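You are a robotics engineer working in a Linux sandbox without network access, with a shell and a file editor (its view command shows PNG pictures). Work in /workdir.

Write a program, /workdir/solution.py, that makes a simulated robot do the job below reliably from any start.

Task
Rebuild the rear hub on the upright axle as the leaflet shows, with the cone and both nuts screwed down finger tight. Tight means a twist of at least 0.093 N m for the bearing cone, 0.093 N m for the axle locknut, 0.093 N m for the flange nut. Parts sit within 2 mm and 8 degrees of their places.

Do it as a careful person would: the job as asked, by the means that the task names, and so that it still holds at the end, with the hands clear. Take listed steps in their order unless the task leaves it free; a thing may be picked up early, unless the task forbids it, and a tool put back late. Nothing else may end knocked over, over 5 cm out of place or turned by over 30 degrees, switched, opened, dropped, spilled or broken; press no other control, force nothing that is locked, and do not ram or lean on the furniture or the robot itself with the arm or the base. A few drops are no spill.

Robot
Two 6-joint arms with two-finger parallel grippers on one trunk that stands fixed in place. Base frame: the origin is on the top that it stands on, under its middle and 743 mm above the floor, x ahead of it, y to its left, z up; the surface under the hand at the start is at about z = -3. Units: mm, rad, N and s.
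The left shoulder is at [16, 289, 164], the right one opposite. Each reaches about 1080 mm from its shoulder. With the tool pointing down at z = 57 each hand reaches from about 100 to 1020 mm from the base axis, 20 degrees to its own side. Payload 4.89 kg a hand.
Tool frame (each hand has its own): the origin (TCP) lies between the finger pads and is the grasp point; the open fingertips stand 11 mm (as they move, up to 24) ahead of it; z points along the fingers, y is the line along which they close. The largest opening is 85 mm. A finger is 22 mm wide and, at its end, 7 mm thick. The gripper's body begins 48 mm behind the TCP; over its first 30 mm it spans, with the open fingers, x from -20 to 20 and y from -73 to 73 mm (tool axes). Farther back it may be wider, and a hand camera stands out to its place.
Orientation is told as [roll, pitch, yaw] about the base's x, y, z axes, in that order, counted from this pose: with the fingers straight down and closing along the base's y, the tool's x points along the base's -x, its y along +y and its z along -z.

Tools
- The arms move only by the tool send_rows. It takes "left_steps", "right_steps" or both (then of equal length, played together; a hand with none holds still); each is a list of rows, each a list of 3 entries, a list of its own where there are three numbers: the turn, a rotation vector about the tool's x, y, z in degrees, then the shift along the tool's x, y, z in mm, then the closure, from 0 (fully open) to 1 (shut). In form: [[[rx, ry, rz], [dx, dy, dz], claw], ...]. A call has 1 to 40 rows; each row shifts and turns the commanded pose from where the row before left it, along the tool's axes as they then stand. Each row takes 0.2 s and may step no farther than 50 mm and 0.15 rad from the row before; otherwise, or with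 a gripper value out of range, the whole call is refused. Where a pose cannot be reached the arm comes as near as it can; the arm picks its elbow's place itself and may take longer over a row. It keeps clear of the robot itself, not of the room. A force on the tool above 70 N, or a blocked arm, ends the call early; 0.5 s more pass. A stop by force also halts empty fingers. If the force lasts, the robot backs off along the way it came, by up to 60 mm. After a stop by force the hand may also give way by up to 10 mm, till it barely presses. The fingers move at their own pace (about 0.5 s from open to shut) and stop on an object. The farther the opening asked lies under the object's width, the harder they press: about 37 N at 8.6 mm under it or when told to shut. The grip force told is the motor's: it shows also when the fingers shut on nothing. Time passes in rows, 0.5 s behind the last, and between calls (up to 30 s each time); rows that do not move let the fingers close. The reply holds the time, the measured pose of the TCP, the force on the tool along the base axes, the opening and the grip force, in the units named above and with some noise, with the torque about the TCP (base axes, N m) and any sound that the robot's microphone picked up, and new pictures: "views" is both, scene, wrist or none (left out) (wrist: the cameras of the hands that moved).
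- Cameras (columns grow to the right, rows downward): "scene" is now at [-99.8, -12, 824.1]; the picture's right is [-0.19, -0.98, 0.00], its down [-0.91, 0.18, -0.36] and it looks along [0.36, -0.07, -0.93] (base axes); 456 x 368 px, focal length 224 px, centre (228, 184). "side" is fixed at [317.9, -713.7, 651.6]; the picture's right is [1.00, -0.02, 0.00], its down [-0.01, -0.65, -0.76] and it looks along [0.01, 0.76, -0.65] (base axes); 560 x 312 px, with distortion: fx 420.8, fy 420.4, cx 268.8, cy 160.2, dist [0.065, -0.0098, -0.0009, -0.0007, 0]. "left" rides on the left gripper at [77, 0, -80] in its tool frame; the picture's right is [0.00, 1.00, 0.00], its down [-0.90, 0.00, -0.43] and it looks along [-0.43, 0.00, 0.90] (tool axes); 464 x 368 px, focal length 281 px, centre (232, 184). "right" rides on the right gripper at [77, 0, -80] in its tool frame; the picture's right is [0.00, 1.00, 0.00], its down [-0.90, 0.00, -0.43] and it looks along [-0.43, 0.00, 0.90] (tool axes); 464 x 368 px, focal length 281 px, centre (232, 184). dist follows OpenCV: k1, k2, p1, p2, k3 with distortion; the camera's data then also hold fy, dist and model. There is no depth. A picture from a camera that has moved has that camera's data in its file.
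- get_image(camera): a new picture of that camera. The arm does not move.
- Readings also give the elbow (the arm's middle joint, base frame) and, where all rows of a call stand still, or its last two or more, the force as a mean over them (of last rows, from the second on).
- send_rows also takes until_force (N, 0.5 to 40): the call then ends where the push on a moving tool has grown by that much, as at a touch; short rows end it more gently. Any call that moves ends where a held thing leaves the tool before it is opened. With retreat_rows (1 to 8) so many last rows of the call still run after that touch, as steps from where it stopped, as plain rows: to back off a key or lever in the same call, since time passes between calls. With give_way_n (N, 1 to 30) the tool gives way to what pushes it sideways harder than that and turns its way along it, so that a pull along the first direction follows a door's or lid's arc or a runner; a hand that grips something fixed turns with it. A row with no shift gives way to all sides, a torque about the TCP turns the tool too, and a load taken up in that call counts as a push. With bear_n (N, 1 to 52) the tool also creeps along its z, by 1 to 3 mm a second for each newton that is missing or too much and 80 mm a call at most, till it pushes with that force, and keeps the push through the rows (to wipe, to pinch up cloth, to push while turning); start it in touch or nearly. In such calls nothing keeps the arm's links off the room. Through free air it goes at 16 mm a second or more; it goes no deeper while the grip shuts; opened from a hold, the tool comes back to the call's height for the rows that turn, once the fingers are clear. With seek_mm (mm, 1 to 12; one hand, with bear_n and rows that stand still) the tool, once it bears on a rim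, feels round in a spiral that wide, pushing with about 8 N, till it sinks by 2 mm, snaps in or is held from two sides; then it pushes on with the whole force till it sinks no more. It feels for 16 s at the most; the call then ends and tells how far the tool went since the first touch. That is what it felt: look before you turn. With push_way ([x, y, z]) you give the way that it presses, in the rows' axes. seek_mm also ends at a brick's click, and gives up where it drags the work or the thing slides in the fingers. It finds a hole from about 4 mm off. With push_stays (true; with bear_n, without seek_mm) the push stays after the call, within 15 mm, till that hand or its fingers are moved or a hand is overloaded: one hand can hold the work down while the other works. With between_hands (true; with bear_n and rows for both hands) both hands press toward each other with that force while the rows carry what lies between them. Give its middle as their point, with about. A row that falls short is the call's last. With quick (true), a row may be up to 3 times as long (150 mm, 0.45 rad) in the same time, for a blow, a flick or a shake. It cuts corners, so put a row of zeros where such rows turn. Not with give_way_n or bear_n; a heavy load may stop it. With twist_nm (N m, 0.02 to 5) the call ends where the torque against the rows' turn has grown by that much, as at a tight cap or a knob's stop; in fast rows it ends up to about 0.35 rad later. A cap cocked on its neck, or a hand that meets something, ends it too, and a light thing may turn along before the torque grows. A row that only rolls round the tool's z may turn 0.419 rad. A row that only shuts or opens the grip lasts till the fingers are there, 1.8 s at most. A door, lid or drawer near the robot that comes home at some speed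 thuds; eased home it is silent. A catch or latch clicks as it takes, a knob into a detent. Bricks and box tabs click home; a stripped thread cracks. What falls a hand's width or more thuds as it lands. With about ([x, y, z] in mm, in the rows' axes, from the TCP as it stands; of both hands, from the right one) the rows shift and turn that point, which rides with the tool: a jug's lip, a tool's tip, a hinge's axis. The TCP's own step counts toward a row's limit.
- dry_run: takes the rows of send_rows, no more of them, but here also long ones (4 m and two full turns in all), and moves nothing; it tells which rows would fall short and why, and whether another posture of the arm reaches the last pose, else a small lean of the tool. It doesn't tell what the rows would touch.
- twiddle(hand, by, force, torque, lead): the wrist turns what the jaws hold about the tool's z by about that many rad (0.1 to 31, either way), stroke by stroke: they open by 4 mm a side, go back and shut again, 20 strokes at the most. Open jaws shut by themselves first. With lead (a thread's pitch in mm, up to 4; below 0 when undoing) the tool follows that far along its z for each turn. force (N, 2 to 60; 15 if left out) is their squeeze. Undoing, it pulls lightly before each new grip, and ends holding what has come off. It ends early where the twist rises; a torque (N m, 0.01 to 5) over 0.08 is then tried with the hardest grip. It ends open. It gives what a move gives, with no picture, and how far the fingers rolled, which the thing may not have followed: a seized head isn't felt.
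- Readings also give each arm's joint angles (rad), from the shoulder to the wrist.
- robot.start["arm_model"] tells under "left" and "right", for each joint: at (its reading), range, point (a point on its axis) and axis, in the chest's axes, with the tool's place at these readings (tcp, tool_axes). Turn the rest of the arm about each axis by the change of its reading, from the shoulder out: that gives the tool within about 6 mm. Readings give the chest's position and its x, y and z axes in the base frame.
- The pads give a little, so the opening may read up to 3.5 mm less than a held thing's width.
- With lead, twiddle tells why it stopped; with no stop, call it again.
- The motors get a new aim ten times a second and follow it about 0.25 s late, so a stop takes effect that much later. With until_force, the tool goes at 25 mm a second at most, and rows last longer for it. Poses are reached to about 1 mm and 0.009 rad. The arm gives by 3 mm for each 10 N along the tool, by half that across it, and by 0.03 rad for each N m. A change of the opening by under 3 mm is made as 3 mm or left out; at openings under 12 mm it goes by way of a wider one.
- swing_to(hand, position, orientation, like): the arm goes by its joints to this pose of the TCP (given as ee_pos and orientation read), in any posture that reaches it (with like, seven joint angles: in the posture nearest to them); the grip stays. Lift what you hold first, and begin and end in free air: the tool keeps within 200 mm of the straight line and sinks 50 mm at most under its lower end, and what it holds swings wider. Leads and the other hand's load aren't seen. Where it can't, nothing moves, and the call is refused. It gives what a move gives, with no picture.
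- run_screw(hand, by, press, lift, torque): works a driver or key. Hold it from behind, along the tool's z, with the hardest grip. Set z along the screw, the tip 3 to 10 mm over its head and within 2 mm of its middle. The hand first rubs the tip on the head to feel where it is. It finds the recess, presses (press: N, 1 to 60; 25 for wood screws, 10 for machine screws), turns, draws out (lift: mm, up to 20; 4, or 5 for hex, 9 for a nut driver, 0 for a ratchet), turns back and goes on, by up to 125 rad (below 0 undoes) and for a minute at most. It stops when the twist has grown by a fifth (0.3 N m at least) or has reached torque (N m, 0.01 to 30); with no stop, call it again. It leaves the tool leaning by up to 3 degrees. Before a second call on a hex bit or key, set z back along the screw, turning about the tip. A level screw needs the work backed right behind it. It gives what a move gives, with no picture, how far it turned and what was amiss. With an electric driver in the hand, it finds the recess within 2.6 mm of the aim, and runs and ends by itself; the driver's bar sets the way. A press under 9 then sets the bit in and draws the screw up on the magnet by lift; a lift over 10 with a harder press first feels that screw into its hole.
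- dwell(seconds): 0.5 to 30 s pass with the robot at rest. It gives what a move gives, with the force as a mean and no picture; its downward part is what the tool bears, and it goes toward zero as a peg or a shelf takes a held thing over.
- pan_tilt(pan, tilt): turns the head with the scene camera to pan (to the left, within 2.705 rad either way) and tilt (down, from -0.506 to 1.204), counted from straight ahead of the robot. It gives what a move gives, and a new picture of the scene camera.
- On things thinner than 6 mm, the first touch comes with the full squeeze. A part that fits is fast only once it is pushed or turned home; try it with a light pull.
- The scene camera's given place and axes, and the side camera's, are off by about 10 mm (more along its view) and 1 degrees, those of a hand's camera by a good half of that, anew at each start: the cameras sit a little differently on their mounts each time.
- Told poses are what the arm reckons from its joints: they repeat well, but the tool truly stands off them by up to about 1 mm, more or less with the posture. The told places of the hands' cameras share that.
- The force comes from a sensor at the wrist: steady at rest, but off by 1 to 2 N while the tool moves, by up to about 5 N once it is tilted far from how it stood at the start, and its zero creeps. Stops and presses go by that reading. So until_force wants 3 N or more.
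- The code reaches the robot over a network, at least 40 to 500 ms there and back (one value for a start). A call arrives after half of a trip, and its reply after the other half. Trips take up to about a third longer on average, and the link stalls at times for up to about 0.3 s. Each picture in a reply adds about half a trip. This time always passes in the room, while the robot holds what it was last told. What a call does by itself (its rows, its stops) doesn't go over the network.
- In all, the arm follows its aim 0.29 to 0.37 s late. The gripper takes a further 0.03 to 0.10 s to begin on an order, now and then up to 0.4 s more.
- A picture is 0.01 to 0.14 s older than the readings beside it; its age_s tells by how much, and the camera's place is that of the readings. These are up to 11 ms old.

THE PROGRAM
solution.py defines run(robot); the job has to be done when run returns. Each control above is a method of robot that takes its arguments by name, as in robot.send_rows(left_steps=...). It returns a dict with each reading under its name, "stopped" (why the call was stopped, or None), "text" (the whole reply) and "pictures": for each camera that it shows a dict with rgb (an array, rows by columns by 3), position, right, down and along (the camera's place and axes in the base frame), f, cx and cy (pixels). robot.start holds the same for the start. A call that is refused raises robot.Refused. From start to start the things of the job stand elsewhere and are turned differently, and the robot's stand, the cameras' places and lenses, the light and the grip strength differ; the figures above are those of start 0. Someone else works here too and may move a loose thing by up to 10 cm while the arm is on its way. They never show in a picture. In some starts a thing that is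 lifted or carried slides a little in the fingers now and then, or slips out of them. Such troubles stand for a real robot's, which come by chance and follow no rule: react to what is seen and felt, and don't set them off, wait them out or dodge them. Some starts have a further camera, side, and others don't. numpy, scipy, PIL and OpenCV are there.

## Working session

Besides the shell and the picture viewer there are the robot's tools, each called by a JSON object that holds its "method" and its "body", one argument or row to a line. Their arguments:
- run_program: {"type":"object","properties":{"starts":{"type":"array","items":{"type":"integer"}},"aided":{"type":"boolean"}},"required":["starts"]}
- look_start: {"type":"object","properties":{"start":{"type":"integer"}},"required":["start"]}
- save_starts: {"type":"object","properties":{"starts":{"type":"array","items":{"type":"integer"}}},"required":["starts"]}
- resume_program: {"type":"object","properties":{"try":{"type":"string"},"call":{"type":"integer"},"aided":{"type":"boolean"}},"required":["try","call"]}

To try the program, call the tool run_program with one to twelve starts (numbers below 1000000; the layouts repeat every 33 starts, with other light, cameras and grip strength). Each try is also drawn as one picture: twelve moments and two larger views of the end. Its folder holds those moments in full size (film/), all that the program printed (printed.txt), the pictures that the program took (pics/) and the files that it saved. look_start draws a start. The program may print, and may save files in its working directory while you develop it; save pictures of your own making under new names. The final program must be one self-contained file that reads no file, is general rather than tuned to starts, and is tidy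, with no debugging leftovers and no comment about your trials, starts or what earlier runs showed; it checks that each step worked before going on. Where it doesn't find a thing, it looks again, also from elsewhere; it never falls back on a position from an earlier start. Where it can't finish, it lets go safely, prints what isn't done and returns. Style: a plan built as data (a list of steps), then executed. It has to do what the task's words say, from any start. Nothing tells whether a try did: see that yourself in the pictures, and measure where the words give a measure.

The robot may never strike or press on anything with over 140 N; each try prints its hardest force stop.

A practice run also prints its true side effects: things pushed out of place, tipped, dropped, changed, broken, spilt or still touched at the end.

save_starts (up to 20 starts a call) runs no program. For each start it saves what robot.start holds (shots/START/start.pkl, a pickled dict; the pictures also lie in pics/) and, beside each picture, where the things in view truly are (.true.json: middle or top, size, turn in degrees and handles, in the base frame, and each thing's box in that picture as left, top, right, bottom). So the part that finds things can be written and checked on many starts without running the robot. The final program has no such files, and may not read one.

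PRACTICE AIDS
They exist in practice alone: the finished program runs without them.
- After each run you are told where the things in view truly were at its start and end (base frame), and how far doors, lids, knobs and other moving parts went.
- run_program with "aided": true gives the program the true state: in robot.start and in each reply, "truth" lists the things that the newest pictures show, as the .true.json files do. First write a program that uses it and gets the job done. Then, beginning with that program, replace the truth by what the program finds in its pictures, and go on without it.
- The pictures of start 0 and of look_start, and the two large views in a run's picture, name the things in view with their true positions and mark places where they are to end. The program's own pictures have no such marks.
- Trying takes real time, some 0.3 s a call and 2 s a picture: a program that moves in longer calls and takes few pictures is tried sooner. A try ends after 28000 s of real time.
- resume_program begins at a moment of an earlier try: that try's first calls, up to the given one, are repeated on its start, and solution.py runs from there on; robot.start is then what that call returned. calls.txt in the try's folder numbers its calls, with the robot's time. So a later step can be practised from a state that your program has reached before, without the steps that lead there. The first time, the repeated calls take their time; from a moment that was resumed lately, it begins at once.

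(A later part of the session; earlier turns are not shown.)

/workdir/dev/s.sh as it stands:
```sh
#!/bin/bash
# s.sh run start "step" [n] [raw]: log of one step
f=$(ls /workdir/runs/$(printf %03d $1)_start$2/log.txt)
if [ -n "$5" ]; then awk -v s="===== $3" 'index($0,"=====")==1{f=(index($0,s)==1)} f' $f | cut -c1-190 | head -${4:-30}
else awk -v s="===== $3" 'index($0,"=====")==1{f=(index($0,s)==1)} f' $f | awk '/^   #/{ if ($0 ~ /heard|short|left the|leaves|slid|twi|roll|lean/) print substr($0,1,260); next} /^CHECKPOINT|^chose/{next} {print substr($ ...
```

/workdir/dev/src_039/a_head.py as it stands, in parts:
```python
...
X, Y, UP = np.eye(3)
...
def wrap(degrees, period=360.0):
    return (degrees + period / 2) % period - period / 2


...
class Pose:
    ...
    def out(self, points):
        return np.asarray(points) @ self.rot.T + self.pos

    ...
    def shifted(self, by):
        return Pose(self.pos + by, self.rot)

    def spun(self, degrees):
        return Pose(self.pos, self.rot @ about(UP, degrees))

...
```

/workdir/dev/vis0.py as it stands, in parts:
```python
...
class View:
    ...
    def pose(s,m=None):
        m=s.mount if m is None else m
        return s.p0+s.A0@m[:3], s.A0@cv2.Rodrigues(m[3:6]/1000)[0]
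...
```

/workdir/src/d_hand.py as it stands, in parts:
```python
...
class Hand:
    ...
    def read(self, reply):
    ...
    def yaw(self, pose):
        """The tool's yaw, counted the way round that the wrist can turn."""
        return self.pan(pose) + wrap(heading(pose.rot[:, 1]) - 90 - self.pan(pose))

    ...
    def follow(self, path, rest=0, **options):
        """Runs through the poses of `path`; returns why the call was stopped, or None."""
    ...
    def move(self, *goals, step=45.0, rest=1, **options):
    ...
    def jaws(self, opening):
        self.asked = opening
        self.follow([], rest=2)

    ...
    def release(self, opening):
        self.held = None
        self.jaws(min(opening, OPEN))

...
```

```bash
cd /workdir; cat src/d_hand.py; cat src/y_log.py
```

```text
# ---------------------------------------------------------------- hands


SHORT = "fell short"
PITCH = 1.0


class Trouble(Exception):
    """A step did not go as it should."""


class Hand:
    WRIST, WRIST_LINKS, ARM_OFFSET, UPPER_ARM, FOREARM = 242.0, (100.0, 127.0), 134.0, 425.0, 392.0

    def __init__(self, robot, name):
        self.robot, self.name = robot, name
        self.base = np.add(robot.start["chest position"], robot.start["arm_model"][name]["point"][0])
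        self.side = np.sign(self.base[1])
        self.mount = np.zeros(6)
        self.tip = None  # the axle's tip as this hand has measured it
        self.held, self.width = None, 0.0  # the pose of what it holds, in the tool's frame, and its width
        self.parked = False
        self.read(robot.start)
        self.aim, self.asked = self.pose, min(self.opening, OPEN)

    def read(self, reply):
        def told(key):
            return np.array(reply[f"{self.name}_{key}"], float)

        self.reply = reply
        self.pose = Pose(told("ee_pos"), Rotation.from_euler("xyz", told("orientation")).as_matrix() @ TOOL_DOWN)
        self.force, self.torque = told("wrist_force"), told("wrist_torque")
        self.opening, self.squeeze = float(told("opening")), float(told("finger_force"))
        return reply

    def pan(self, pose):
        """The heading of the arm when the tool is at this pose."""
        wrist = flat(pose.out(-self.WRIST * UP) - self.base)
        return heading(wrist) + self.side * np.degrees(np.arcsin(min(1, self.ARM_OFFSET / np.linalg.norm(wrist))))

    def yaw(self, pose):
        """The tool's yaw, counted the way round that the wrist can turn."""
        return self.pan(pose) + wrap(heading(pose.rot[:, 1]) - 90 - self.pan(pose))

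    def fingers(self, pose, opening):
        """Points on the fingers, and on the way that their tips go as they shut."""
        section = ((-5, 0), (0, 0), (7.5, 0), (4, 6), (4, 12), (0, 18), (17, 18))
        return pose.out([(x, side * (opening / 2 + y), finger_length(opening) - z)
                         for x, side, (y, z) in product((-11, -4, 4, 11), (1, -1), section)])

    def links(self, pose):
        """The corners of the arm's middle line, from the wrist to the elbow."""
        wrist, across = pose.out(-self.WRIST * UP), about(UP, self.pan(pose)) @ Y
        joint = wrist - self.WRIST_LINKS[0] * unit(np.cross(pose.axis, across))
        end = joint + self.side * self.WRIST_LINKS[1] * across
        span = np.linalg.norm(end - self.base)
        rise = np.arccos(min(1, (span ** 2 + self.UPPER_ARM ** 2 - self.FOREARM ** 2) / (2 * span * self.UPPER_ARM)))
        return [wrist, joint, end, self.base + self.UPPER_ARM * turn(-rise * across) @ unit(end - self.base)]

    def bulk(self, pose, opening):
        """Middles and radii of balls that fill the gripper, its camera, and with some margin the wrist and forearm."""
        gripper = np.array([(0, side * y, z, 20) for side in (1, -1) for y, z in (
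            (opening / 2 + 12, finger_length(opening) - 55), (50, -65))]
            + [(82, 0, -90, 28), (-42, 0, -92, 12)] + [(0, 0, -z, 42) for z in (110, 150, 195)])
        links = self.links(pose)
        arm = np.vstack([np.linspace(a, b, count, endpoint=False) for a, b, count in zip(links, links[1:], (3, 4, 12))])
        return np.vstack([pose.out(gripper[:, :3]), arm]), np.r_[gripper[:, 3], np.full(len(arm), 62)]

    def rows(self, path):
        closure = float(np.clip(1 - self.asked / OPEN, 0, 1))
        steps = [a.inverse() @ b for a, b in zip([self.aim] + path, path)]
        return {self.name + "_steps": [
            [np.degrees(rotvec_of(step.rot)).round(5).tolist(), step.pos.round(4).tolist(), closure] for step in steps]}

    def follow(self, path, rest=0, **options):
        """Runs through the poses of `path`; returns why the call was stopped, or None."""
        path = list(path) + [path[-1] if path else self.aim] * rest
        for first in range(0, len(path), 40):
            part = path[first:first + 40]
            stopped = self.read(self.robot.send_rows(**self.rows(part), **options))["stopped"]
            self.aim, lag = part[-1], part[-1].inverse() @ self.pose
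            if stopped or np.linalg.norm(lag.pos) > 6 or np.linalg.norm(rotvec_of(lag.rot)) > 0.04:
                self.aim = self.pose
                return stopped or SHORT
        return None

    def path(self, goals, step=45.0):
        """Straight lines from goal to goal, each of which starts and ends gently."""
        path = []
        for start, goal in zip([self.aim, *goals], goals):
            shift, yaw = goal.pos - start.pos, self.yaw(goal) - self.yaw(start)
            lean = rotvec_of(about(UP, -yaw) @ goal.rot @ start.rot.T)
            swing = np.linalg.norm(lean + np.radians(yaw) * UP)
            count = int(np.ceil(np.pi / 2 * max(np.linalg.norm(shift) / step, swing / 0.145, 0.1)))
            path += [Pose(start.pos + s * shift, about(UP, s * yaw) @ turn(s * lean) @ start.rot)
                     for s in (1 - np.cos(np.pi * np.arange(1, count + 1) / count)) / 2]
        return path

    def reaches(self, *goals):
        path = self.path(goals)
        sparse = path[::-(len(path) // 20 + 1)][::-1]
        return "fall short" not in self.robot.dry_run(**self.rows(sparse))["text"]

    def move(self, *goals, step=45.0, rest=1, **options):
        stopped = self.follow(self.path(goals, step), rest, **options)
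        if stopped == SHORT and goals and self.pose.near(goals[-1], 25, 180):
            stopped = self.follow(self.path(goals[-1:], step / 3), rest, **options)
        if stopped:
            raise Trouble(f"the {self.name} hand did not get to its place: {stopped}")
        if goals:
            # In free air the reading tells where the commanded pose really lies.
            off = self.aim.inverse() @ self.pose
            self.aim = self.aim @ Pose(off.pos / 2, turn(rotvec_of(off.rot) / 2))

    def feel(self, shift, force=4.0, step=2.0):
        """Moves in a straight line until something is touched; tells whether it was."""
        count = max(1, int(np.ceil(np.linalg.norm(shift) / step)))
        return self.follow([self.aim.shifted(shift * i / count) for i in range(1, count + 1)], until_force=force)

    def jaws(self, opening):
        self.asked = opening
        self.follow([], rest=2)

    def seek(self):
        """Feels round for the hole under the held part."""
        self.follow([], rest=2, bear_n=8, seek_mm=3, push_way=(-UP @ self.aim.rot).tolist())
        self.aim = self.pose

    def idle_twist(self):
        readings = []
        for _ in range(4):
            self.follow([], rest=1)
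            readings.append(self.torque[2])
        return np.mean(readings)

    def holds(self):
        return -3 < self.opening - self.width < 6 and self.opening > self.asked + 0.7

    def foot(self):
        return self.pose.out(self.held.pos)

    def release(self, opening):
        self.held = None
        self.jaws(min(opening, OPEN))

    def look(self, *goals, **options):
        self.move(*goals, rest=2, views="wrist", **options)
        return View(self.reply["pictures"][self.name], self.pose.pos, self.opening, self.mount)

    def depth(self, pose):
        """How far the hand and its load reach below the TCP."""
        middles, radii = self.bulk(pose, self.asked)
        load = [np.linalg.norm(self.held.pos) + 10] if self.held else []
        return max([27, pose.pos[2] - (middles[:, 2] - radii).min(), *load])

    def twiddle(self, by, **options):
        text = self.read(self.robot.twiddle(hand=self.name, by=by, lead=float(np.sign(by)) * PITCH, **options))["text"]
        self.aim, self.asked = self.pose, self.opening
        return text

    def lifted(self, z):
        return Pose(at_height(self.aim.pos, max(self.aim.pos[2], z)), self.aim.rot)

    def overhead(self, x, y, z):
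        return Pose(np.array([x, self.side * y, z], float), facing(0))

    def withdraw(self):
        """Up and over the middle of the bench, by a detour if the arm cannot go the direct way."""
        up, middle = self.lifted(LEAFLET[2] + self.depth(self.aim) + 12), self.overhead(330, 150, 400)
        ways = [[up, middle], *([up, up.shifted(100 * aside), middle] for aside in (X, X + Y, X - Y)),
                [Pose(up.pos, facing(self.yaw(up))), middle]]
        self.move(*next((way for way in ways if self.reaches(*way)), ways[0]))

    def park(self):
        """High up, with the shoulder turned away from the bench."""
        if not self.parked:
            self.withdraw()
            self.move(self.overhead(285, 245, 660), self.overhead(100, 185, 690))
        self.parked = True

    def unpark(self):
        if self.parked:
            self.move(self.overhead(285, 245, 660), self.overhead(330, 150, 400))
        self.parked = False



import pickle
np.set_printoptions(precision=2, suppress=True, linewidth=200)
LOG = []
_look = Hand.look
def _logged_look(self, *goals, **k):
    v = _look(self, *goals, **k)
    LOG.append(dict(hand=self.name, pic=self.reply["pictures"][self.name], p=self.pose.pos, opening=self.opening, mount=self.mount.copy(), truth=self.reply.get("truth"), tag=TAG[0], t=self.reply["clock"]))
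    v.index = len(LOG) - 1
    return v
Hand.look = _logged_look
TAG = [""]
OUT = open("log.txt", "w")
def log(*a):
    print(*[round(float(x), 2) if isinstance(x, (float, np.floating)) else x for x in a], file=OUT, flush=True)
_read = Hand.read
CALLS = [-2]
def _logged_read(self, reply):
    r = _read(self, reply)
    CALLS[0] += 1
    extra = [l for l in reply["text"].split("\n") if not l.startswith(("clock", "left_", "right_", "chest", "head", "left joints", "right joints", "pictures"))]
    log("   #", CALLS[0], self.name[0], reply["clock"], self.pose.pos, "F", self.force, "Tz", self.torque[2], "o", self.opening, self.squeeze, *extra)
    return r
Hand.read = _logged_read
_reaches = Hand.reaches
def _logged_reaches(self, *g):
    r = _reaches(self, *g)
    CALLS[0] += 1
    log("   #", CALLS[0], "dry", r, g[-1].pos, self.yaw(g[-1]))
    return r
Hand.reaches = _logged_reaches
def dump():
    pickle.dump(LOG, open("shots.pkl", "wb"))

def show(job,step):
    h=job.hand
    if not h.reply.get('truth'): return
    h.look(h.lifted(h.tip[2] + 42))
    for t in h.reply.get('truth') or []:
        if np.linalg.norm(np.array(t['centre'][:2])-h.tip[:2])<30 and abs(t['centre'][2]-h.tip[2]+201-step.seat-step.shape.height/2)<15 and t['name']==NAMES[step]: log('   T',t['name'],np.array(t['centre'])-h.tip+201*UP,t['tilt'],t['yaw'],np.array(t['foot_top_z'])-h.tip[2]+201)

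NAMES={s:next(n for n in ('dust seal','ball cage','thin washer',s.name) if n in s.name) for s in PLAN}
def truth(job,step,near):
    T=[t for t in job.hand.reply.get('truth') or [] if t['name']==NAMES[step]]
    if not T: return ''
    t=min(T,key=lambda t:np.linalg.norm(t['centre']-near))
    return f"TRUE off {(t['centre']-near).round(1)} tilt {t['tilt']}"
def inhand(job,step,view):
    p=view.tool@job.hand.held
    log('inhand',view.index,truth(job,step,p.out(step.shape.centre)),round(p.tilt))

def checkpoint(job,name):
    b=job.bench
    d=dict(call=CALLS[0],hand=job.hand.name,hands={n:(h.mount,h.tip,h.asked,h.aim.pos,h.aim.rot) for n,h in job.hands.items()},table=b.table,
       poses={k:(v.pos,v.rot) for k,v in dict(plate=b.plate,leaflet=b.leaflet,**b.boards).items()},
       places={PLAN.index(s):(v.pos,v.rot) for s,v in b.places.items()},fitted={PLAN.index(s):(v.pos,v.rot) for s,v in b.fitted.items()})
    pickle.dump(d,open(f'cp_{name}.pkl','wb')); log('CHECKPOINT',name,CALLS[0])


def restore(job,blob):
    import base64
    d=pickle.loads(base64.b64decode(blob)); b=job.bench
    CALLS[0]=d['call']; job.hand=job.hands[d['hand']]
    for n,(m,t,a,p,r) in d['hands'].items():
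        h=job.hands[n]; h.mount,h.tip,h.asked,h.aim=m,t,a,Pose(p,r)
    job.hands[OTHER[d['hand']]].parked=True
    b.table=d['table']; P={k:Pose(*v) for k,v in d['poses'].items()}
    b.plate,b.leaflet=P.pop('plate'),P.pop('leaflet'); b.boards=P
    b.places={PLAN[i]:Pose(*v) for i,v in d['places'].items()}; b.fitted={PLAN[i]:Pose(*v) for i,v in d['fitted'].items()}


def tag(job,name):
    TAG[0]=name; log('=====',name)
    if name!='survey': checkpoint(job,len(job.bench.fitted))
```

```bash
cd /workdir; sed -n 255,266p runs/039_start210/calls.txt | cut -c1-200; cat dev/build.sh; cat dev/drop.py | head -60; ls dev; cat src/a_head.py
```

```text
255 829.7 s send_rows
256 830.9 s send_rows
257 832.2 s send_rows
258 841.0 s send_rows
259 842.0 s send_rows
260 843.0 s send_rows
261 843.9 s send_rows
262 844.9 s send_rows
263 846.3 s send_rows
264 849.0 s send_rows
265 851.8 s send_rows
266 854.6 s send_rows
#!/bin/bash
cd /workdir; cat src/[a-x]_*.py src/y_log.py "$@" > solution.py; python3 -m py_compile solution.py


def run(robot):
  job=Job(robot); rng=np.random.default_rng(int(robot.start['left_ee_pos'][0]*10))
  try:
    TAG[0]='survey'; job.survey(); checkpoint(job,'s')
    for i in [9,6,*rng.permutation([0,1,4,4,8,11,12,13,13,2])[:2]]:
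        step=PLAN[i]; TAG[0]=step.name; log('=====',step.name)
        dropped=False; shunned=None; job.unlucky=[]; job.fumbles=[]
        for k in range(8):
            try:
                job.fetch(step,shunned); h=job.hand
                if not dropped:
                    h.move(h.lifted(rng.uniform(200,260))); h.asked=step.width+6; h.held=None
                    if i==2: h.asked=10; h.move(Pose(h.aim.pos+[-30,-30,-100],facing(rng.uniform(-90,90),15))); h.asked=30
                    h.follow([h.aim.shifted(12*j*unit(flat(h.tip-h.aim.pos))) for j in range(1,5 if i!=2 else 2)]); dropped=True; job.fumbles=[]; log('DROPPED'); continue
                options = [(0, Pose(job.seat(step, step.gap), about(UP, yaw)) @ h.held.inverse()) for yaw in range(0, 360, 15)]
                over = job.choose(options, step.width + 16, step).shifted((AXLE_HEIGHT - step.seat - step.gap + 20) * UP)
                inhand(job,step,h.look(*job.route(over))); log('RECOVERED',k); print(step.name,k); job.let_go(step); break
            except (Trouble,robot.Refused) as t:
                log('TROUBLE',t); shunned=job.hand.name if isinstance(t,OutOfReach) else None; job.unlucky.append(job.chosen)
                with suppress(Trouble): job.let_go(step)
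                if 'not found' in str(t): print('lost',step.name); break
        else: print('failed',step.name)
  except Trouble as e: print('GAVE UP',e)
  finally: dump()
ba.py
base.py
blob.py
build.sh
cp.sh
d.sh
drop.py
e1.py
e10.py
e11.py
e2.py
e3.py
e4.py
e5.py
e6.py
e7.py
e8.py
e9.py
final.py
full.py
l.sh
lib.py
mont.py
moved.py
prof.py
reg.py
s.sh
src_039
src_old
sub.py
t1.py
t2.py
t3.py
t4.py
t5.py
t6.py
t7.py
t8.py
t9.py
tab2.py
thin.py
tr.sh
upto.py
v1.py
v2.py
v3.py
v4.py
v5.py
v6.py
vis0.py
"""Rebuilds a bicycle rear hub on its upright axle, in the order of the leaflet."""
from contextlib import suppress
from dataclasses import dataclass, field
from itertools import product, zip_longest

import cv2
import numpy as np
from scipy import ndimage
from scipy.optimize import least_squares
from scipy.spatial.transform import Rotation

# ---------------------------------------------------------------- geometry

X, Y, UP = np.eye(3)
TOOL_DOWN = np.diag([-1.0, 1.0, -1.0])


def unit(v):
    return v / np.maximum(np.linalg.norm(v, axis=-1, keepdims=True), 1e-9)


def turn(rotvec):
    return cv2.Rodrigues(np.array(rotvec, float))[0]


def rotvec_of(rot):
    return Rotation.from_matrix(rot).as_rotvec()


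def about(axis, degrees):
    return turn(axis * np.radians(degrees))


def heading(v):
    return np.degrees(np.arctan2(v[1], v[0]))


def wrap(degrees, period=360.0):
    return (degrees + period / 2) % period - period / 2


def flat(v):
    return v * [1.0, 1.0, 0.0]


def at_height(p, z):
    return np.array([p[0], p[1], z], float)


def facing(yaw, lean=0.0):
    """Tool axes with the fingers down; a positive lean lifts the camera's side."""
    return about(UP, yaw) @ about(Y, lean) @ TOOL_DOWN


@dataclass
class Pose:
    pos: np.ndarray
    rot: np.ndarray = field(default_factory=lambda: np.eye(3))

    def __matmul__(self, other):
        return Pose(self.out(other.pos), self.rot @ other.rot)

    def out(self, points):
        return np.asarray(points) @ self.rot.T + self.pos

    def into(self, points):
        return (points - self.pos) @ self.rot

    def inverse(self):
        return Pose(-self.pos @ self.rot, self.rot.T)

    def shifted(self, by):
        return Pose(self.pos + by, self.rot)

    def spun(self, degrees):
        return Pose(self.pos, self.rot @ about(UP, degrees))

    def near(self, other, distance, degrees):
        return (np.linalg.norm(self.pos - other.pos) < distance
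                and np.linalg.norm(rotvec_of(self.rot.T @ other.rot)) < np.radians(degrees))

    @property
    def axis(self):
        return self.rot[:, 2]

    @property
    def yaw(self):
        return heading(self.rot[:, 0])

    @property
    def tilt(self):
        return np.degrees(np.arccos(np.clip(self.rot[2, 2], -1, 1)))
```

```bash
cd /workdir; cat > dev/tw.py <<'EOF'


def run(robot):
    h=Hand(robot,'left')
    def T():
        h.follow([],rest=1,views='wrist')
        return [(t['yaw'],t['centre'][2],t['foot_top_z']) for t in h.reply.get('truth') or [] if t['name']=='bearing cone']
    print('start',T(),[ {k:v for k,v in t.items()} for t in h.reply.get('truth') or [] if t['name']=='bearing cone'])
    home=h.aim
    for rate in (0.5,0.25):
      h.jaws(0)
      for lim in (0.08,0.1,0.12,0.14,0.17):
        a=h.yaw(h.pose)
        s=h.follow([h.aim.spun(rate*r) for r in range(1,int(20/rate)+1)],twist_nm=lim)
        print(rate,lim,'turned',round(h.yaw(h.pose)-a,1),'Tz',h.torque[2],(s or '')[:60],T(),h.torque[2])
      h.release(27); h.move(home)
      print('back',T())
EOF
dev/build.sh dev/tw.py
```

```text
(no output)
```

{"method": "resume_program", "body": {
  "try": "039_start210",
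  "call": 258,
  "aided": true
}}

```text
start 210: the program ran to its end; ended at 941 s after 31 calls; force stops 0; side effects: none; picture: runs/040_start210/film.png
truly, at the start (base frame, mm): hub shell middle [337.0, 321.0, 44.0], turned -83.0 degrees; freehub body middle [215.0, 95.0, 13.0], turned 88.0 degrees; wide shim middle [242.0, 320.0, 13.0], turned -83.0 degrees; ball cage middle [251.0, 248.0, 15.0], turned -83.0 degrees; dust seal middle [259.0, 183.0, 15.0], turned -83.0 degrees; ball cage middle [396.0, -86.0, 15.0], turned -84.0 degrees; dust seal middle [409.0, -221.0, 15.0], turned -84.0 degrees; axle spacer middle [336.0, -92.0, 16.0], turned -84.0 degrees; thin washer middle [343.0, -160.0, 13.0], turned -84.0 degrees; thin washer middle [350.0, -227.0, 13.0], turned -84.0 degrees; serrated washer middle [283.0, -166.0, 13.0], turned -84.0 degrees; bearing cone middle [241.0, -188.0, 4.0], turned 156.0 degrees; axle locknut middle [276.0, -98.0, 15.0], turned -84.0 degrees; flange nut middle [290.0, -233.0, 18.0], turned -84.0 degrees; hub leaflet middle [608.0, 34.0, 128.0], turned -81.0 degrees; club jersey middle [493.0, -425.0, 31.0], its own corners (two of the hem, then the upper outer ends) [[413.0, -431.0, -3.0], [486.0, -403.0, -3.0], [522.0, -521.0, -4.0], [425.0, -360.0, -2.0]], the middle of its top edge [591.0, -466.0, -3.0], 17% lying open
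truly, at the end (base frame, mm): hub shell middle [320.0, 47.0, 82.0], turned -109.0 degrees; freehub body middle [321.0, 47.0, 132.0], turned 65.0 degrees; wide shim middle [320.0, 47.0, 113.0], turned -129.0 degrees; ball cage middle [321.0, 47.0, 49.0], turned -122.0 degrees; ball cage middle [321.0, 47.0, 144.0], turned -119.0 degrees; dust seal middle [409.0, -221.0, 15.0], turned -84.0 degrees; axle spacer middle [336.0, -92.0, 16.0], turned -84.0 degrees; thin washer middle [343.0, -160.0, 13.0], turned -84.0 degrees; thin washer middle [350.0, -227.0, 13.0], turned -84.0 degrees; serrated washer middle [283.0, -166.0, 13.0], turned -84.0 degrees; bearing cone middle [321.0, 47.0, 153.0], turned 76.0 degrees; axle locknut middle [276.0, -98.0, 15.0], turned -84.0 degrees; flange nut middle [290.0, -233.0, 18.0], turned -84.0 degrees; axle stand middle [321.0, 47.0, 96.0], turned -83.0 degrees; nut board middle [343.0, -160.0, 5.0], turned -84.0 degrees; shell board middle [300.0, 256.0, 5.0], turned -83.0 degrees
start [(106.0, 153.0, [145.0, 162.0])] [{'name': 'bearing cone', 'centre': [321.0, 47.0, 153.0], 'size': [19.0, 19.0, 18.0], 'yaw': 106.0, 'tilt': 0, 'foot_top_z': [145.0, 162.0]}]
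0.5 0.08 turned -1.1 Tz -0.07 stopped in row 3 (left hand): the torque grew by the amount  [(106.0, 153.0, [145.0, 162.0])] 0.01
0.5 0.1 turned -0.6 Tz -0.03 stopped in row 3 (left hand): the torque grew by the amount  [(106.0, 153.0, [145.0, 162.0])] 0.01
0.5 0.12 turned -1.0 Tz -0.02 stopped in row 4 (left hand): the torque grew by the amount  [(106.0, 153.0, [145.0, 162.0])] -0.01
0.5 0.14 turned -4.7 Tz -0.04 stopped in row 12 (left hand): the torque grew by the amount [(104.0, 153.0, [145.0, 162.0])] -0.02
0.5 0.17 turned -3.6 Tz -0.05 stopped in row 10 (left hand): the torque grew by the amount [(102.0, 153.0, [145.0, 162.0])] -0.01
back [(102.0, 153.0, [145.0, 162.0])]
0.25 0.08 turned -6.0 Tz -0.01 stopped in row 27 (left hand): the torque grew by the amount [(101.0, 153.0, [145.0, 162.0])] 0.0
0.25 0.1 turned -0.7 Tz -0.02 stopped in row 4 (left hand): the torque grew by the amount  [(101.0, 153.0, [145.0, 162.0])] 0.0
0.25 0.12 turned -2.4 Tz -0.01 stopped in row 12 (left hand): the torque grew by the amount [(99.0, 153.0, [145.0, 162.0])] -0.01
0.25 0.14 turned -19.7 Tz 0.1  [(85.0, 153.0, [145.0, 162.0])] 0.05
0.25 0.17 turned -19.9 Tz 0.06  [(76.0, 153.0, [145.0, 162.0])] 0.0
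back [(76.0, 153.0, [145.0, 162.0])]
```

```bash
cd /workdir; cat > dev/tw.py <<'EOF'


def run(robot):
    h=Hand(robot,'left')
    def T():
        return [t['yaw'] for t in h.reply.get('truth') or [] if t['name']=='bearing cone'][0]
    home=h.aim
    for p in range(5):
      h.jaws(0); out=[]
      for k in range(22):
        s=h.follow([h.aim.spun(0.5*r) for r in range(1,11)],**(dict(views='wrist') if p<2 or k%6==3 else {}))
        out.append(f"{h.torque[2]*100:.0f}"+(f"@{T():.0f}" if p<2 or k%6==3 else ''))
      print(p,*out)
      h.release(27); h.move(home)
EOF
dev/build.sh dev/tw.py; grep -n -B28 "^twists" runs/039_start204/log.txt | head -32 | cut -c1-150
```

```text
353-   # 240 l 726.0 [288.5 -32.7 197.5] F [0.3 0.2 0.5] Tz -0.01 o 25.7 0.1
354-   # 241 l 727.3 [288.5 -32.7 197.5] F [0.3 0.2 0.5] Tz -0.01 o 12.4 0.1
355-   # 242 l 730.9 [288.6 -32.6 187.8] F [ 0.2 -0.1  0.5] Tz 0.03 o 12.4 0.0 stopped in row 15 (left hand): the force on the tool changed by as much
356-felt 2.56 [ 0.2 -0.1  0.5] 12.4
357-   # 243 l 732.0 [288.5 -32.4 191.7] F [-0.8 -0.3  0.6] Tz 0.01 o 12.4 0.0
358-   # 244 l 733.4 [288.6 -32.4 191.7] F [-0.9 -0.2  0.4] Tz 0.01 o 27.5 0.0
359-   # 245 l 742.1 [288.5 -32.4 179.8] F [ 0.2 -0.8  0.5] Tz 0.04 o 27.5 0.1
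360-   # 246 l 743.0 [288.5 -32.4 179.7] F [ 0.3 -0.5  0.4] Tz 0.03 o 27.5 0.1
361-   # 247 l 780.1 [288.5 -32.4 178.1] F [-0.5  0.  -0.3] Tz 0.0 o 25.2 0.1 fingers rolled: 8.971 strokes: 5 stopped: the twist at the wrist rose to
362-   # 248 l 781.5 [288.8 -32.5 197.1] F [-0.2 -0.2  0.2] Tz -0.01 o 25.2 0.0
363-   # 249 l 782.8 [288.8 -32.5 197. ] F [-0.4 -0.4 -0.1] Tz -0.01 o 12.1 0.0
364-   # 250 l 786.8 [288.5 -32.6 186.4] F [-0.5 -0.6  0.7] Tz 0.02 o 12.1 0.0 stopped in row 17 (left hand): the force on the tool changed by as much
365-felt 1.16 [-0.5 -0.6  0.7] 12.1
366-   # 251 l 788.0 [288.6 -32.5 190.3] F [-0.6  0.7  0.3] Tz 0.02 o 12.1 0.1
367-   # 252 l 789.3 [288.6 -32.5 190.3] F [-0.5  0.5  0.6] Tz 0.02 o 27.2 0.1
368-   # 253 l 795.3 [288.5 -32.4 176.5] F [0.6 0.  0.3] Tz 0.01 o 27.2 0.0
369-   # 254 l 796.2 [288.5 -32.4 176.6] F [0.2 0.1 0.5] Tz 0.01 o 27.2 0.0
370-   # 255 l 797.1 [288.5 -32.4 176.6] F [ 0.2 -0.1  0.3] Tz 0.01 o 27.2 0.0
371-   # 256 l 798.1 [288.5 -32.4 176.6] F [-0.3  0.1  0.4] Tz 0.01 o 27.2 0.1
372-   # 257 l 799.0 [288.5 -32.4 176.6] F [0.2 0.  0.6] Tz 0.02 o 27.2 0.1
373-   # 258 l 800.4 [288.5 -32.3 176.7] F [-0.4  0.9  1.5] Tz 0.05 o 16.3 41.9
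374-   # 259 l 803.1 [288.6 -32.3 176.7] F [ 0.6 -1.5  0.5] Tz 0.17 o 16.8 41.6
375-   # 260 l 805.9 [288.8 -32.4 176.7] F [ 0.  -1.2  0.5] Tz 0.2 o 16.8 41.9
376-   # 261 l 808.6 [288.9 -32.4 176.7] F [ 0.4 -0.1  1. ] Tz 0.18 o 16.8 42.0
377-   # 262 l 811.4 [288.9 -32.5 176.7] F [-0.2 -0.4  0.9] Tz 0.11 o 16.3 41.9
378-   # 263 l 814.1 [289.  -32.5 176.7] F [ 0.3 -0.8  0.2] Tz 0.12 o 16.3 41.9
379-   # 264 l 816.9 [289.2 -32.4 176.8] F [ 0.4 -0.8  0.4] Tz 0.15 o 16.0 41.6
380-   # 265 l 819.6 [289.2 -32.5 176.8] F [-0.3 -0.7  1. ] Tz 0.24 o 16.3 42.0
381:twists [0.16 0.19 0.17 0.1  0.11 0.14 0.23] 0.01 42.0
--
593-   # 411 l 1177.9 [288.6 -32.2 203.6] F [ 0.  -0.2  1.2] Tz 0.01 o 27.2 0.1
594-   # 412 l 1219.5 [289.9 -32.7 205.5] F [0.1 0.5 2.3] Tz 0.05 o 9.5 41.6 fingers rolled: 9.948 strokes: 4 stopped: the grip shut on nothing
```

{"method": "resume_program", "body": {
  "try": "039_start210",
  "call": 258,
  "aided": true
}}

```text
start 210: the program ran to its end; ended at 1191 s after 125 calls; force stops 0; side effects: none; picture: runs/041_start210/film.png
truly, at the start (base frame, mm): hub shell middle [337.0, 321.0, 44.0], turned -83.0 degrees; freehub body middle [215.0, 95.0, 13.0], turned 88.0 degrees; wide shim middle [242.0, 320.0, 13.0], turned -83.0 degrees; ball cage middle [251.0, 248.0, 15.0], turned -83.0 degrees; dust seal middle [259.0, 183.0, 15.0], turned -83.0 degrees; ball cage middle [396.0, -86.0, 15.0], turned -84.0 degrees; dust seal middle [409.0, -221.0, 15.0], turned -84.0 degrees; axle spacer middle [336.0, -92.0, 16.0], turned -84.0 degrees; thin washer middle [343.0, -160.0, 13.0], turned -84.0 degrees; thin washer middle [350.0, -227.0, 13.0], turned -84.0 degrees; serrated washer middle [283.0, -166.0, 13.0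], turned -84.0 degrees; bearing cone middle [241.0, -188.0, 4.0], turned 156.0 degrees; axle locknut middle [276.0, -98.0, 15.0], turned -84.0 degrees; flange nut middle [290.0, -233.0, 18.0], turned -84.0 degrees; hub leaflet middle [608.0, 34.0, 128.0], turned -81.0 degrees; club jersey middle [493.0, -425.0, 31.0], its own corners (two of the hem, then the upper outer ends) [[413.0, -431.0, -3.0], [486.0, -403.0, -3.0], [522.0, -521.0, -4.0], [425.0, -360.0, -2.0]], the middle of its top edge [591.0, -466.0, -3.0], 17% lying open
truly, at the end (base frame, mm): hub shell middle [320.0, 47.0, 82.0], turned -136.0 degrees; freehub body middle [321.0, 47.0, 132.0], turned 32.0 degrees; wide shim middle [320.0, 47.0, 113.0], turned -159.0 degrees; ball cage middle [321.0, 47.0, 144.0], turned -156.0 degrees; dust seal middle [409.0, -221.0, 15.0], turned -84.0 degrees; axle spacer middle [336.0, -92.0, 16.0], turned -84.0 degrees; thin washer middle [343.0, -160.0, 13.0], turned -84.0 degrees; thin washer middle [350.0, -227.0, 13.0], turned -84.0 degrees; serrated washer middle [283.0, -166.0, 13.0], turned -84.0 degrees; bearing cone middle [321.0, 47.0, 153.0], turned 38.0 degrees; axle locknut middle [276.0, -98.0, 15.0], turned -84.0 degrees; flange nut middle [290.0, -233.0, 18.0], turned -84.0 degrees; axle stand middle [321.0, 47.0, 96.0], turned -83.0 degrees; nut board middle [343.0, -160.0, 5.0], turned -84.0 degrees; shell board middle [300.0, 256.0, 5.0], turned -83.0 degrees; hub leaflet middle [608.0, 34.0, 128.0], turned -81.0 degrees
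0 7@105 10@103 12@101 9@100 7@99 5@98 5@97 6@97 4@95 6@94 8@92 10@91 5@90 5@89 5@89 6@88 11@87 14@85 7@83 7@82 5@82 2@81
1 9@80 11@78 8@77 6@76 4@76 6@76 12@75 10@73 12@72 6@71 8@70 4@70 5@70 9@69 11@68 10@66 10@65 7@64 4@64 3@64 8@64 10@62
2 4 4 9 10@61 9 8 9 6 1 9@58 11 12 9 8 5 6@54 9 12 13 8 6 4@51
3 10 9 6 6@50 6 12 16 10 9 6@48 3 6 8 9 10 8@45 5 5 9 12 11 11@43
4 11 14 10 9@41 7 4 9 12 15 9@40 7 4 6 11 12 11@39 8 5 2 10 13 11@38
```

```bash
cd /workdir; dev/s.sh 39 204 "axle locknut" 70 raw | cut -c1-220 | tail -n 48; dev/s.sh 39 204 "bearing cone" 60 raw | cut -c1-220 | grep -B2 rolled
```

```text
   # 391 l 1078.7 [ 238.1 -162.1   49. ] F [-0.4 -1.   0.4] Tz -0.01 o 16.8 29.8
   # 392 dry True [288.79 -32.26 202.43] -0.0
chose -0.0 0.23 0 0.06 0.06
   # 393 l 1082.8 [288.8 -31.7 237.2] F [-0.1 -0.5  0.5] Tz 0.02 o 16.8 29.8
   # 394 l 1084.5 [288.9 -31.8 219.9] F [ 0.1 -0.4  0.6] Tz 0.01 o 16.8 30.1
   # 395 l 1086.9 [288.6 -32.  211.9] F [ 0.  -0.7  0.9] Tz 0.01 o 16.8 29.9
entered [-0.19  0.22 -5.43]
   # 396 l 1090.2 [288.8 -32.2 200.5] F [ 0.1 -0.6  1.7] Tz 0.02 o 16.8 29.6 stopped in row 14 (left hand): the force on the tool changed by as much as was asked; the commanded pose now lies
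down [-0.01  0.02  6.07] [ 0.1 -0.6  1.7]
   # 397 l 1091.6 [288.8 -32.2 200.5] F [ 0.  -0.6  1.3] Tz 0.02 o 27.2 0.0
   # 398 l 1092.7 [288.7 -32.2 216.5] F [ 0.3 -0.3  0.6] Tz 0.0 o 27.2 0.1
   # 399 l 1094.1 [288.7 -32.2 216.5] F [ 0.3 -0.9  0.7] Tz -0.01 o 12.1 0.1
   # 400 l 1097.2 [288.6 -32.2 209.4] F [ 0.6 -0.5  2.1] Tz 0.01 o 12.1 0.0 stopped in row 12 (left hand): the force on the tool changed by as much as was asked; the commanded pose now lies 
felt 6.0 [ 0.6 -0.5  2.1] 12.1
   # 401 l 1098.3 [288.6 -32.1 213.3] F [-0.1 -0.2  1.1] Tz 0.0 o 12.1 0.0
   # 402 l 1099.7 [288.6 -32.1 213.3] F [ 0.2 -0.4  1.5] Tz -0.01 o 27.2 0.1
   # 403 l 1101.4 [288.4 -32.2 205.8] F [0.4 0.2 1.3] Tz 0.01 o 27.2 0.1
   # 404 l 1159.6 [288.3 -32.7 202.8] F [-0.3  0.2  0.9] Tz 0.0 o 27.2 0.1 fingers rolled: 16.005 strokes: 7
   # 405 l 1160.8 [287.8 -32.4 216.2] F [0.9 0.  0.9] Tz -0.01 o 27.2 0.0
   # 406 l 1162.1 [287.8 -32.4 216.2] F [1.2 0.  1. ] Tz -0.02 o 12.1 0.2
   # 407 l 1165.7 [288.  -32.6 206.9] F [0.1 0.4 1.9] Tz 0.01 o 12.1 0.5 stopped in row 15 (left hand): the force on the tool changed by as much as was asked; the commanded pose now lies on 
felt 3.5 [0.1 0.4 1.9] 12.1
   # 408 l 1166.9 [287.9 -32.3 211.2] F [ 0.3 -0.2  0.7] Tz -0.01 o 12.1 0.1
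   # 409 l 1168.2 [288.  -32.3 211.2] F [ 0.2 -0.3  0.6] Tz 0.0 o 27.2 0.1
   # 410 l 1177.0 [288.6 -32.2 203.6] F [ 0.4 -0.3  1.6] Tz 0.0 o 27.2 0.1
   # 411 l 1177.9 [288.6 -32.2 203.6] F [ 0.  -0.2  1.2] Tz 0.01 o 27.2 0.1
   # 412 l 1219.5 [289.9 -32.7 205.5] F [0.1 0.5 2.3] Tz 0.05 o 9.5 41.6 fingers rolled: 9.948 strokes: 4 stopped: the grip shut on nothing
   # 413 l 1220.7 [288.3 -31.8 216.8] F [-0.8 -0.4  1. ] Tz -0.01 o 25.2 0.1
   # 414 l 1222.0 [288.3 -31.8 216.8] F [-0.8 -0.3  1.2] Tz -0.01 o 12.4 0.0
   # 415 l 1226.2 [288.8 -32.  205.3] F [ 0.  -0.2  2.2] Tz 0.01 o 12.4 0.0 stopped in row 18 (left hand): the force on the tool changed by as much as was asked; the commanded pose now lies 
felt 1.9 [ 0.  -0.2  2.2] 12.4
   # 416 l 1227.3 [288.7 -31.7 209.5] F [ 0.2 -0.2  1.2] Tz -0.01 o 12.4 0.0
   # 417 l 1228.7 [288.7 -31.8 209.5] F [ 0.3 -0.1  0.9] Tz 0.0 o 27.2 0.1
   # 418 l 1231.2 [288.6 -32.8 201.6] F [ 0.1 -0.1  1.7] Tz 0.02 o 27.2 0.3
   # 419 l 1280.6 [288.7 -32.1 198.8] F [ 0.1 -0.7  1.1] Tz 0.01 o 29.2 0.1 fingers rolled: 12.357 strokes: 6 stopped: the twist at the wrist rose to the torque asked for
   # 420 l 1282.2 [288.3 -32.1 216.6] F [-0.3 -1.3  0.3] Tz 0.0 o 29.2 0.0
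   # 421 l 1283.5 [288.3 -32.1 216.6] F [ 0.  -1.3  0.6] Tz 0.0 o 12.1 0.1
   # 422 l 1288.1 [288.3 -32.2 203.6] F [ 0.2 -1.1  1.6] Tz 0.02 o 12.1 0.0 stopped in row 20 (left hand): the force on the tool changed by as much as was asked; the commanded pose now lies 
felt 0.2 [ 0.2 -1.1  1.6] 12.1
   # 423 l 1289.2 [288.4 -32.  207.5] F [ 0.1 -1.   1. ] Tz -0.01 o 12.1 0.1
   # 424 l 1290.6 [288.4 -32.  207.4] F [ 0.3 -1.2  1.2] Tz -0.01 o 27.2 0.2
   # 425 l 1297.2 [288.3 -32.2 198.9] F [ 1.  -0.8  1.7] Tz 0.02 o 27.2 0.1
   # 426 l 1298.1 [288.3 -32.2 199. ] F [ 0.6 -1.1  1.6] Tz 0.02 o 27.2 0.0
   # 427 l 1299.1 [288.3 -32.2 199. ] F [ 0.7 -0.7  1.8] Tz 0.01 o 27.2 0.1
   # 428 l 1300.0 [288.3 -32.2 199. ] F [ 0.7 -1.   1.9] Tz 0.01 o 27.2 0.1
   # 429 l 1301.0 [288.3 -32.2 199. ] F [ 0.7 -0.9  1.7] Tz 0.01 o 27.2 0.1
   # 430 l 1302.3 [288.3 -32.2 199.1] F [ 0.6 -1.   2. ] Tz 0.0 o 18.9 41.9
   # 431 l 1305.0 [288.3 -32.2 199.1] F [ 0.1 -1.2  1.4] Tz -0.05 o 18.0 42.5
   # 237 l 670.6 [288.6 -32.2 194.3] F [ 0.5 -0.6  0.2] Tz 0.0 o 27.5 0.1
   # 238 l 672.3 [288.7 -32.2 181.3] F [ 0.  -0.9  0. ] Tz 0.02 o 27.5 0.0
   # 239 l 724.6 [288.4 -32.  178.7] F [-0.8 -0.3  0.9] Tz 0.01 o 25.7 0.1 fingers rolled: 16.005 strokes: 6
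--
   # 245 l 742.1 [288.5 -32.4 179.8] F [ 0.2 -0.8  0.5] Tz 0.04 o 27.5 0.1
   # 246 l 743.0 [288.5 -32.4 179.7] F [ 0.3 -0.5  0.4] Tz 0.03 o 27.5 0.1
   # 247 l 780.1 [288.5 -32.4 178.1] F [-0.5  0.  -0.3] Tz 0.0 o 25.2 0.1 fingers rolled: 8.971 strokes: 5 stopped: the twist at the wrist rose to the torque asked for
```

```bash
cd /workdir; cat > dev/tw.py <<'EOF'


def run(robot):
    h=Hand(robot,'left')
    def T():
        return [t['yaw'] for t in h.reply.get('truth') or [] if t['name']=='axle locknut'][0]
    home=h.aim.shifted(-2.4*UP)
    h.move(home)
    done=False
    for p in range(6):
        h.jaws(0); out=[]
        for k in range(12):
            s=h.follow([h.aim.spun(3*r) for r in range(1,6)]); out.append(f"{h.torque[2]*100:.0f}")
            if h.torque[2]>0.05: done=True; break
        print(p,*out)
        h.release(27); h.move(home)
        if done: break
    h.follow([],rest=1,views='wrist'); y=T(); print('yaw',y,'hand',h.yaw(h.pose))
    for cand in (0,):
        pass
    h.move(home.spun((15*(k+1))%60))
    h.jaws(0); print('opening',h.opening)
    for k in range(30):
        h.follow([h.aim.spun(0.5*r) for r in range(1,11)],views='wrist'); o=[f"hand {h.yaw(h.pose):.1f} nut {T():.0f} o {h.opening} T {h.torque[2]*100:.0f}"]
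        for j in range(3): h.follow([],rest=1); o.append(f"{h.torque[2]*100:.0f}")
        h.follow([],rest=20); o.append(f"{h.torque[2]*100:.0f} o {h.opening}")
        print(*o)
        if h.opening>18.3 and k>3: break
    h.release(27)
EOF
dev/build.sh dev/tw.py
```

```text
(no output)
```

{"method": "resume_program", "body": {
  "try": "039_start204",
  "call": 418,
  "aided": true
}}

```text
start 204: the program ran to its end; ended at 1417 s after 88 calls; force stops 0; side effects: none; picture: runs/042_start204/film.png
truly, at the start (base frame, mm): hub shell middle [330.0, 239.0, 44.0], turned -88.0 degrees; freehub body middle [169.0, 161.0, 13.0], turned 138.0 degrees; wide shim middle [235.0, 246.0, 13.0], turned -88.0 degrees; ball cage middle [237.0, 174.0, 16.0], turned -88.0 degrees; dust seal middle [239.0, 108.0, 15.0], turned -88.0 degrees; ball cage middle [358.0, -161.0, 16.0], turned -89.0 degrees; dust seal middle [360.0, -297.0, 15.0], turned -89.0 degrees; axle spacer middle [298.0, -162.0, 16.0], turned -89.0 degrees; thin washer middle [299.0, -230.0, 13.0], turned -89.0 degrees; thin washer middle [300.0, -298.0, 13.0], turned -89.0 degrees; serrated washer middle [239.0, -231.0, 14.0], turned -89.0 degrees; bearing cone middle [175.0, -213.0, 4.0], turned -165.0 degrees; axle locknut middle [238.0, -163.0, 15.0], turned -89.0 degrees; flange nut middle [240.0, -299.0, 18.0], turned -89.0 degrees; hub leaflet middle [554.0, -26.0, 128.0], turned -87.0 degrees; club jersey middle [418.0, -519.0, 31.0], its own corners (two of the hem, then the upper outer ends) [[338.0, -517.0, -3.0], [413.0, -496.0, -3.0], [438.0, -617.0, -4.0], [355.0, -448.0, -2.0]], the middle of its top edge [512.0, -568.0, -3.0], 17% lying open
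truly, at the end (base frame, mm): hub shell middle [288.0, -32.0, 83.0], turned -104.0 degrees; freehub body middle [289.0, -32.0, 133.0], turned 140.0 degrees; wide shim middle [288.0, -32.0, 114.0], turned -95.0 degrees; ball cage middle [289.0, -32.0, 50.0], turned -107.0 degrees; dust seal middle [289.0, -32.0, 40.0], turned 179.0 degrees; ball cage middle [289.0, -33.0, 145.0], turned -98.0 degrees; dust seal middle [289.0, -33.0, 153.0], turned -91.0 degrees; axle spacer middle [289.0, -33.0, 166.0], turned -92.0 degrees; thin washer middle [289.0, -33.0, 171.0], turned -94.0 degrees; thin washer middle [289.0, -33.0, 173.0], turned -96.0 degrees; serrated washer middle [239.0, -231.0, 14.0], turned -89.0 degrees; bearing cone middle [289.0, -32.0, 154.0], turned -175.0 degrees; axle locknut middle [289.0, -32.0, 176.0], turned -75.0 degrees; flange nut middle [240.0, -299.0, 18.0], turned -89.0 degrees; axle stand middle [289.0, -32.0, 96.0], turned -88.0 degrees; nut board middle [299.0, -230.0, 5.0], turned -89.0 degrees
0 4 3 3 4 2 3 4 3 3 2 3 3
1 4 3 3 2 -1 2 3 2 2 1 2 2
2 1 1 0 1 3 3 2 2 1 2 2 3
3 3 2 2 2 3 3 1 3 2 6
yaw -54.0 hand 6.9904288752158195
opening 19.6
hand -27.5 nut -59 o 19.6 T 12 5 4 4 3 o 19.6
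hand -32.5 nut -64 o 19.6 T 10 5 5 4 3 o 19.6
hand -37.6 nut -69 o 19.6 T 15 8 5 6 5 o 19.6
hand -42.2 nut -73 o 19.6 T 18 9 3 6 6 o 19.6
hand -47.4 nut -75 o 19.6 T 15 8 7 7 5 o 19.6
```

```bash
cd /workdir; python3 - <<'EOF'
s=open('dev/tw.py').read()
s=s.replace("h.move(home.spun((15*(k+1))%60))","h.move(home.spun(wrap(h.yaw(h.pose)-y,60)))")
s=s.replace("if h.opening>18.3 and k>3: break","if h.opening>19 and k>3: break")
open('dev/tw.py','w').write(s)
EOF
dev/build.sh dev/tw.py
```

```text
(no output)
```

{"method": "resume_program", "body": {
  "try": "039_start204",
  "call": 418,
  "aided": true
}}

```text
start 204: the program ran to its end; ended at 1541 s after 148 calls; force stops 0; side effects: none; picture: runs/043_start204/film.png
truly, at the start (base frame, mm): hub shell middle [330.0, 239.0, 44.0], turned -88.0 degrees; freehub body middle [169.0, 161.0, 13.0], turned 138.0 degrees; wide shim middle [235.0, 246.0, 13.0], turned -88.0 degrees; ball cage middle [237.0, 174.0, 16.0], turned -88.0 degrees; dust seal middle [239.0, 108.0, 15.0], turned -88.0 degrees; ball cage middle [358.0, -161.0, 16.0], turned -89.0 degrees; dust seal middle [360.0, -297.0, 15.0], turned -89.0 degrees; axle spacer middle [298.0, -162.0, 16.0], turned -89.0 degrees; thin washer middle [299.0, -230.0, 13.0], turned -89.0 degrees; thin washer middle [300.0, -298.0, 13.0], turned -89.0 degrees; serrated washer middle [239.0, -231.0, 14.0], turned -89.0 degrees; bearing cone middle [175.0, -213.0, 4.0], turned -165.0 degrees; axle locknut middle [238.0, -163.0, 15.0], turned -89.0 degrees; flange nut middle [240.0, -299.0, 18.0], turned -89.0 degrees; hub leaflet middle [554.0, -26.0, 128.0], turned -87.0 degrees; club jersey middle [418.0, -519.0, 31.0], its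 own corners (two of the hem, then the upper outer ends) [[338.0, -517.0, -3.0], [413.0, -496.0, -3.0], [438.0, -617.0, -4.0], [355.0, -448.0, -2.0]], the middle of its top edge [512.0, -568.0, -3.0], 17% lying open
truly, at the end (base frame, mm): hub shell middle [288.0, -32.0, 83.0], turned -109.0 degrees; freehub body middle [289.0, -32.0, 133.0], turned 132.0 degrees; wide shim middle [288.0, -33.0, 114.0], turned -102.0 degrees; dust seal middle [289.0, -33.0, 153.0], turned -100.0 degrees; axle spacer middle [289.0, -33.0, 166.0], turned -103.0 degrees; thin washer middle [289.0, -33.0, 171.0], turned -112.0 degrees; thin washer middle [289.0, -33.0, 173.0], turned -121.0 degrees; serrated washer middle [239.0, -231.0, 14.0], turned -89.0 degrees; bearing cone middle [289.0, -32.0, 154.0], turned 174.0 degrees; axle locknut middle [289.0, -32.0, 176.0], turned -122.0 degrees; flange nut middle [240.0, -299.0, 18.0], turned -89.0 degrees; axle stand middle [289.0, -32.0, 96.0], turned -88.0 degrees; nut board middle [299.0, -230.0, 5.0], turned -89.0 degrees; hub leaflet middle [554.0, -26.0, 128.0], turned -87.0 degrees; shell board middle [287.0, 177.0, 5.0], turned -88.0 degrees
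0 4 4 3 3 1 3 3 4 2 3 2 3
1 3 2 3 2 0 2 3 2 2 2 2 2
2 0 2 2 0 3 2 2 -1 1 3 2 2
3 2 2 2 2 2 3 3 3 3 6
yaw -54.0 hand 7.219268218648381
opening 16.8
hand 1.2 nut -59 o 16.8 T 8 5 3 3 4 o 16.8
hand -3.7 nut -64 o 16.8 T 14 5 5 4 4 o 16.8
hand -8.6 nut -68 o 16.8 T 12 7 6 6 5 o 16.8
hand -13.6 nut -73 o 17.2 T 17 8 6 5 6 o 17.2
hand -18.5 nut -78 o 17.2 T 23 10 8 4 3 o 17.2
hand -23.5 nut -82 o 17.2 T 22 11 9 6 1 o 17.2
hand -28.7 nut -87 o 17.2 T 27 15 10 13 14 o 17.2
hand -33.3 nut -91 o 17.2 T 37 16 16 15 12 o 17.2
hand -38.4 nut -96 o 17.2 T 37 17 17 16 12 o 17.2
hand -43.4 nut -100 o 17.7 T 42 28 18 17 14 o 17.2
hand -48.2 nut -104 o 17.7 T 52 24 21 18 20 o 17.7
hand -53.3 nut -108 o 17.7 T 49 27 19 20 21 o 17.7
hand -58.2 nut -112 o 18.0 T 45 24 19 20 21 o 18.0
hand -63.4 nut -115 o 18.0 T 41 24 24 17 15 o 18.0
hand -68.4 nut -118 o 18.4 T 44 25 21 20 16 o 18.4
hand -73.4 nut -120 o 18.9 T 40 26 21 20 18 o 18.9
hand -78.4 nut -122 o 19.2 T 39 27 16 16 20 o 19.2
```

```bash
cd /workdir; cat > dev/tw.py <<'EOF'


def run(robot):
    h=Hand(robot,'left')
    def T():
        return [t['yaw'] for t in h.reply.get('truth') or [] if t['name']=='bearing cone'][0]
    home=h.aim.shifted(-2.6*UP)
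    h.move(home)
    done=False
    for p in range(6):
        h.jaws(0); out=[]
        for k in range(12):
            s=h.follow([h.aim.spun(3*r) for r in range(1,6)],**(dict(views='wrist') if p>=2 else {})); out.append(f"{h.torque[2]*100:.0f}"+(f"@{T():.0f}" if p>=2 else ''))
            if h.torque[2]>0.05: done=True; break
        print(p,*out)
        h.release(27); h.move(home)
        if done: break
    for p in range(4 if h.pose.pos[1]<0 else 1):
      h.jaws(0); out=[]
      for k in range(22):
        s=h.follow([h.aim.spun(0.5*r) for r in range(1,11)],**(dict(views='wrist') if p<1 or k%6==3 else {}))
        out.append(f"{h.torque[2]*100:.0f}"+(f"@{T():.0f}" if p<1 or k%6==3 else ''))
      print(p,*out)
      h.release(27); h.move(home)
    robot.dwell(seconds=30); h.follow([],rest=1,views='wrist'); print(T())
EOF
dev/build.sh dev/tw.py
```

```text
(no output)
```

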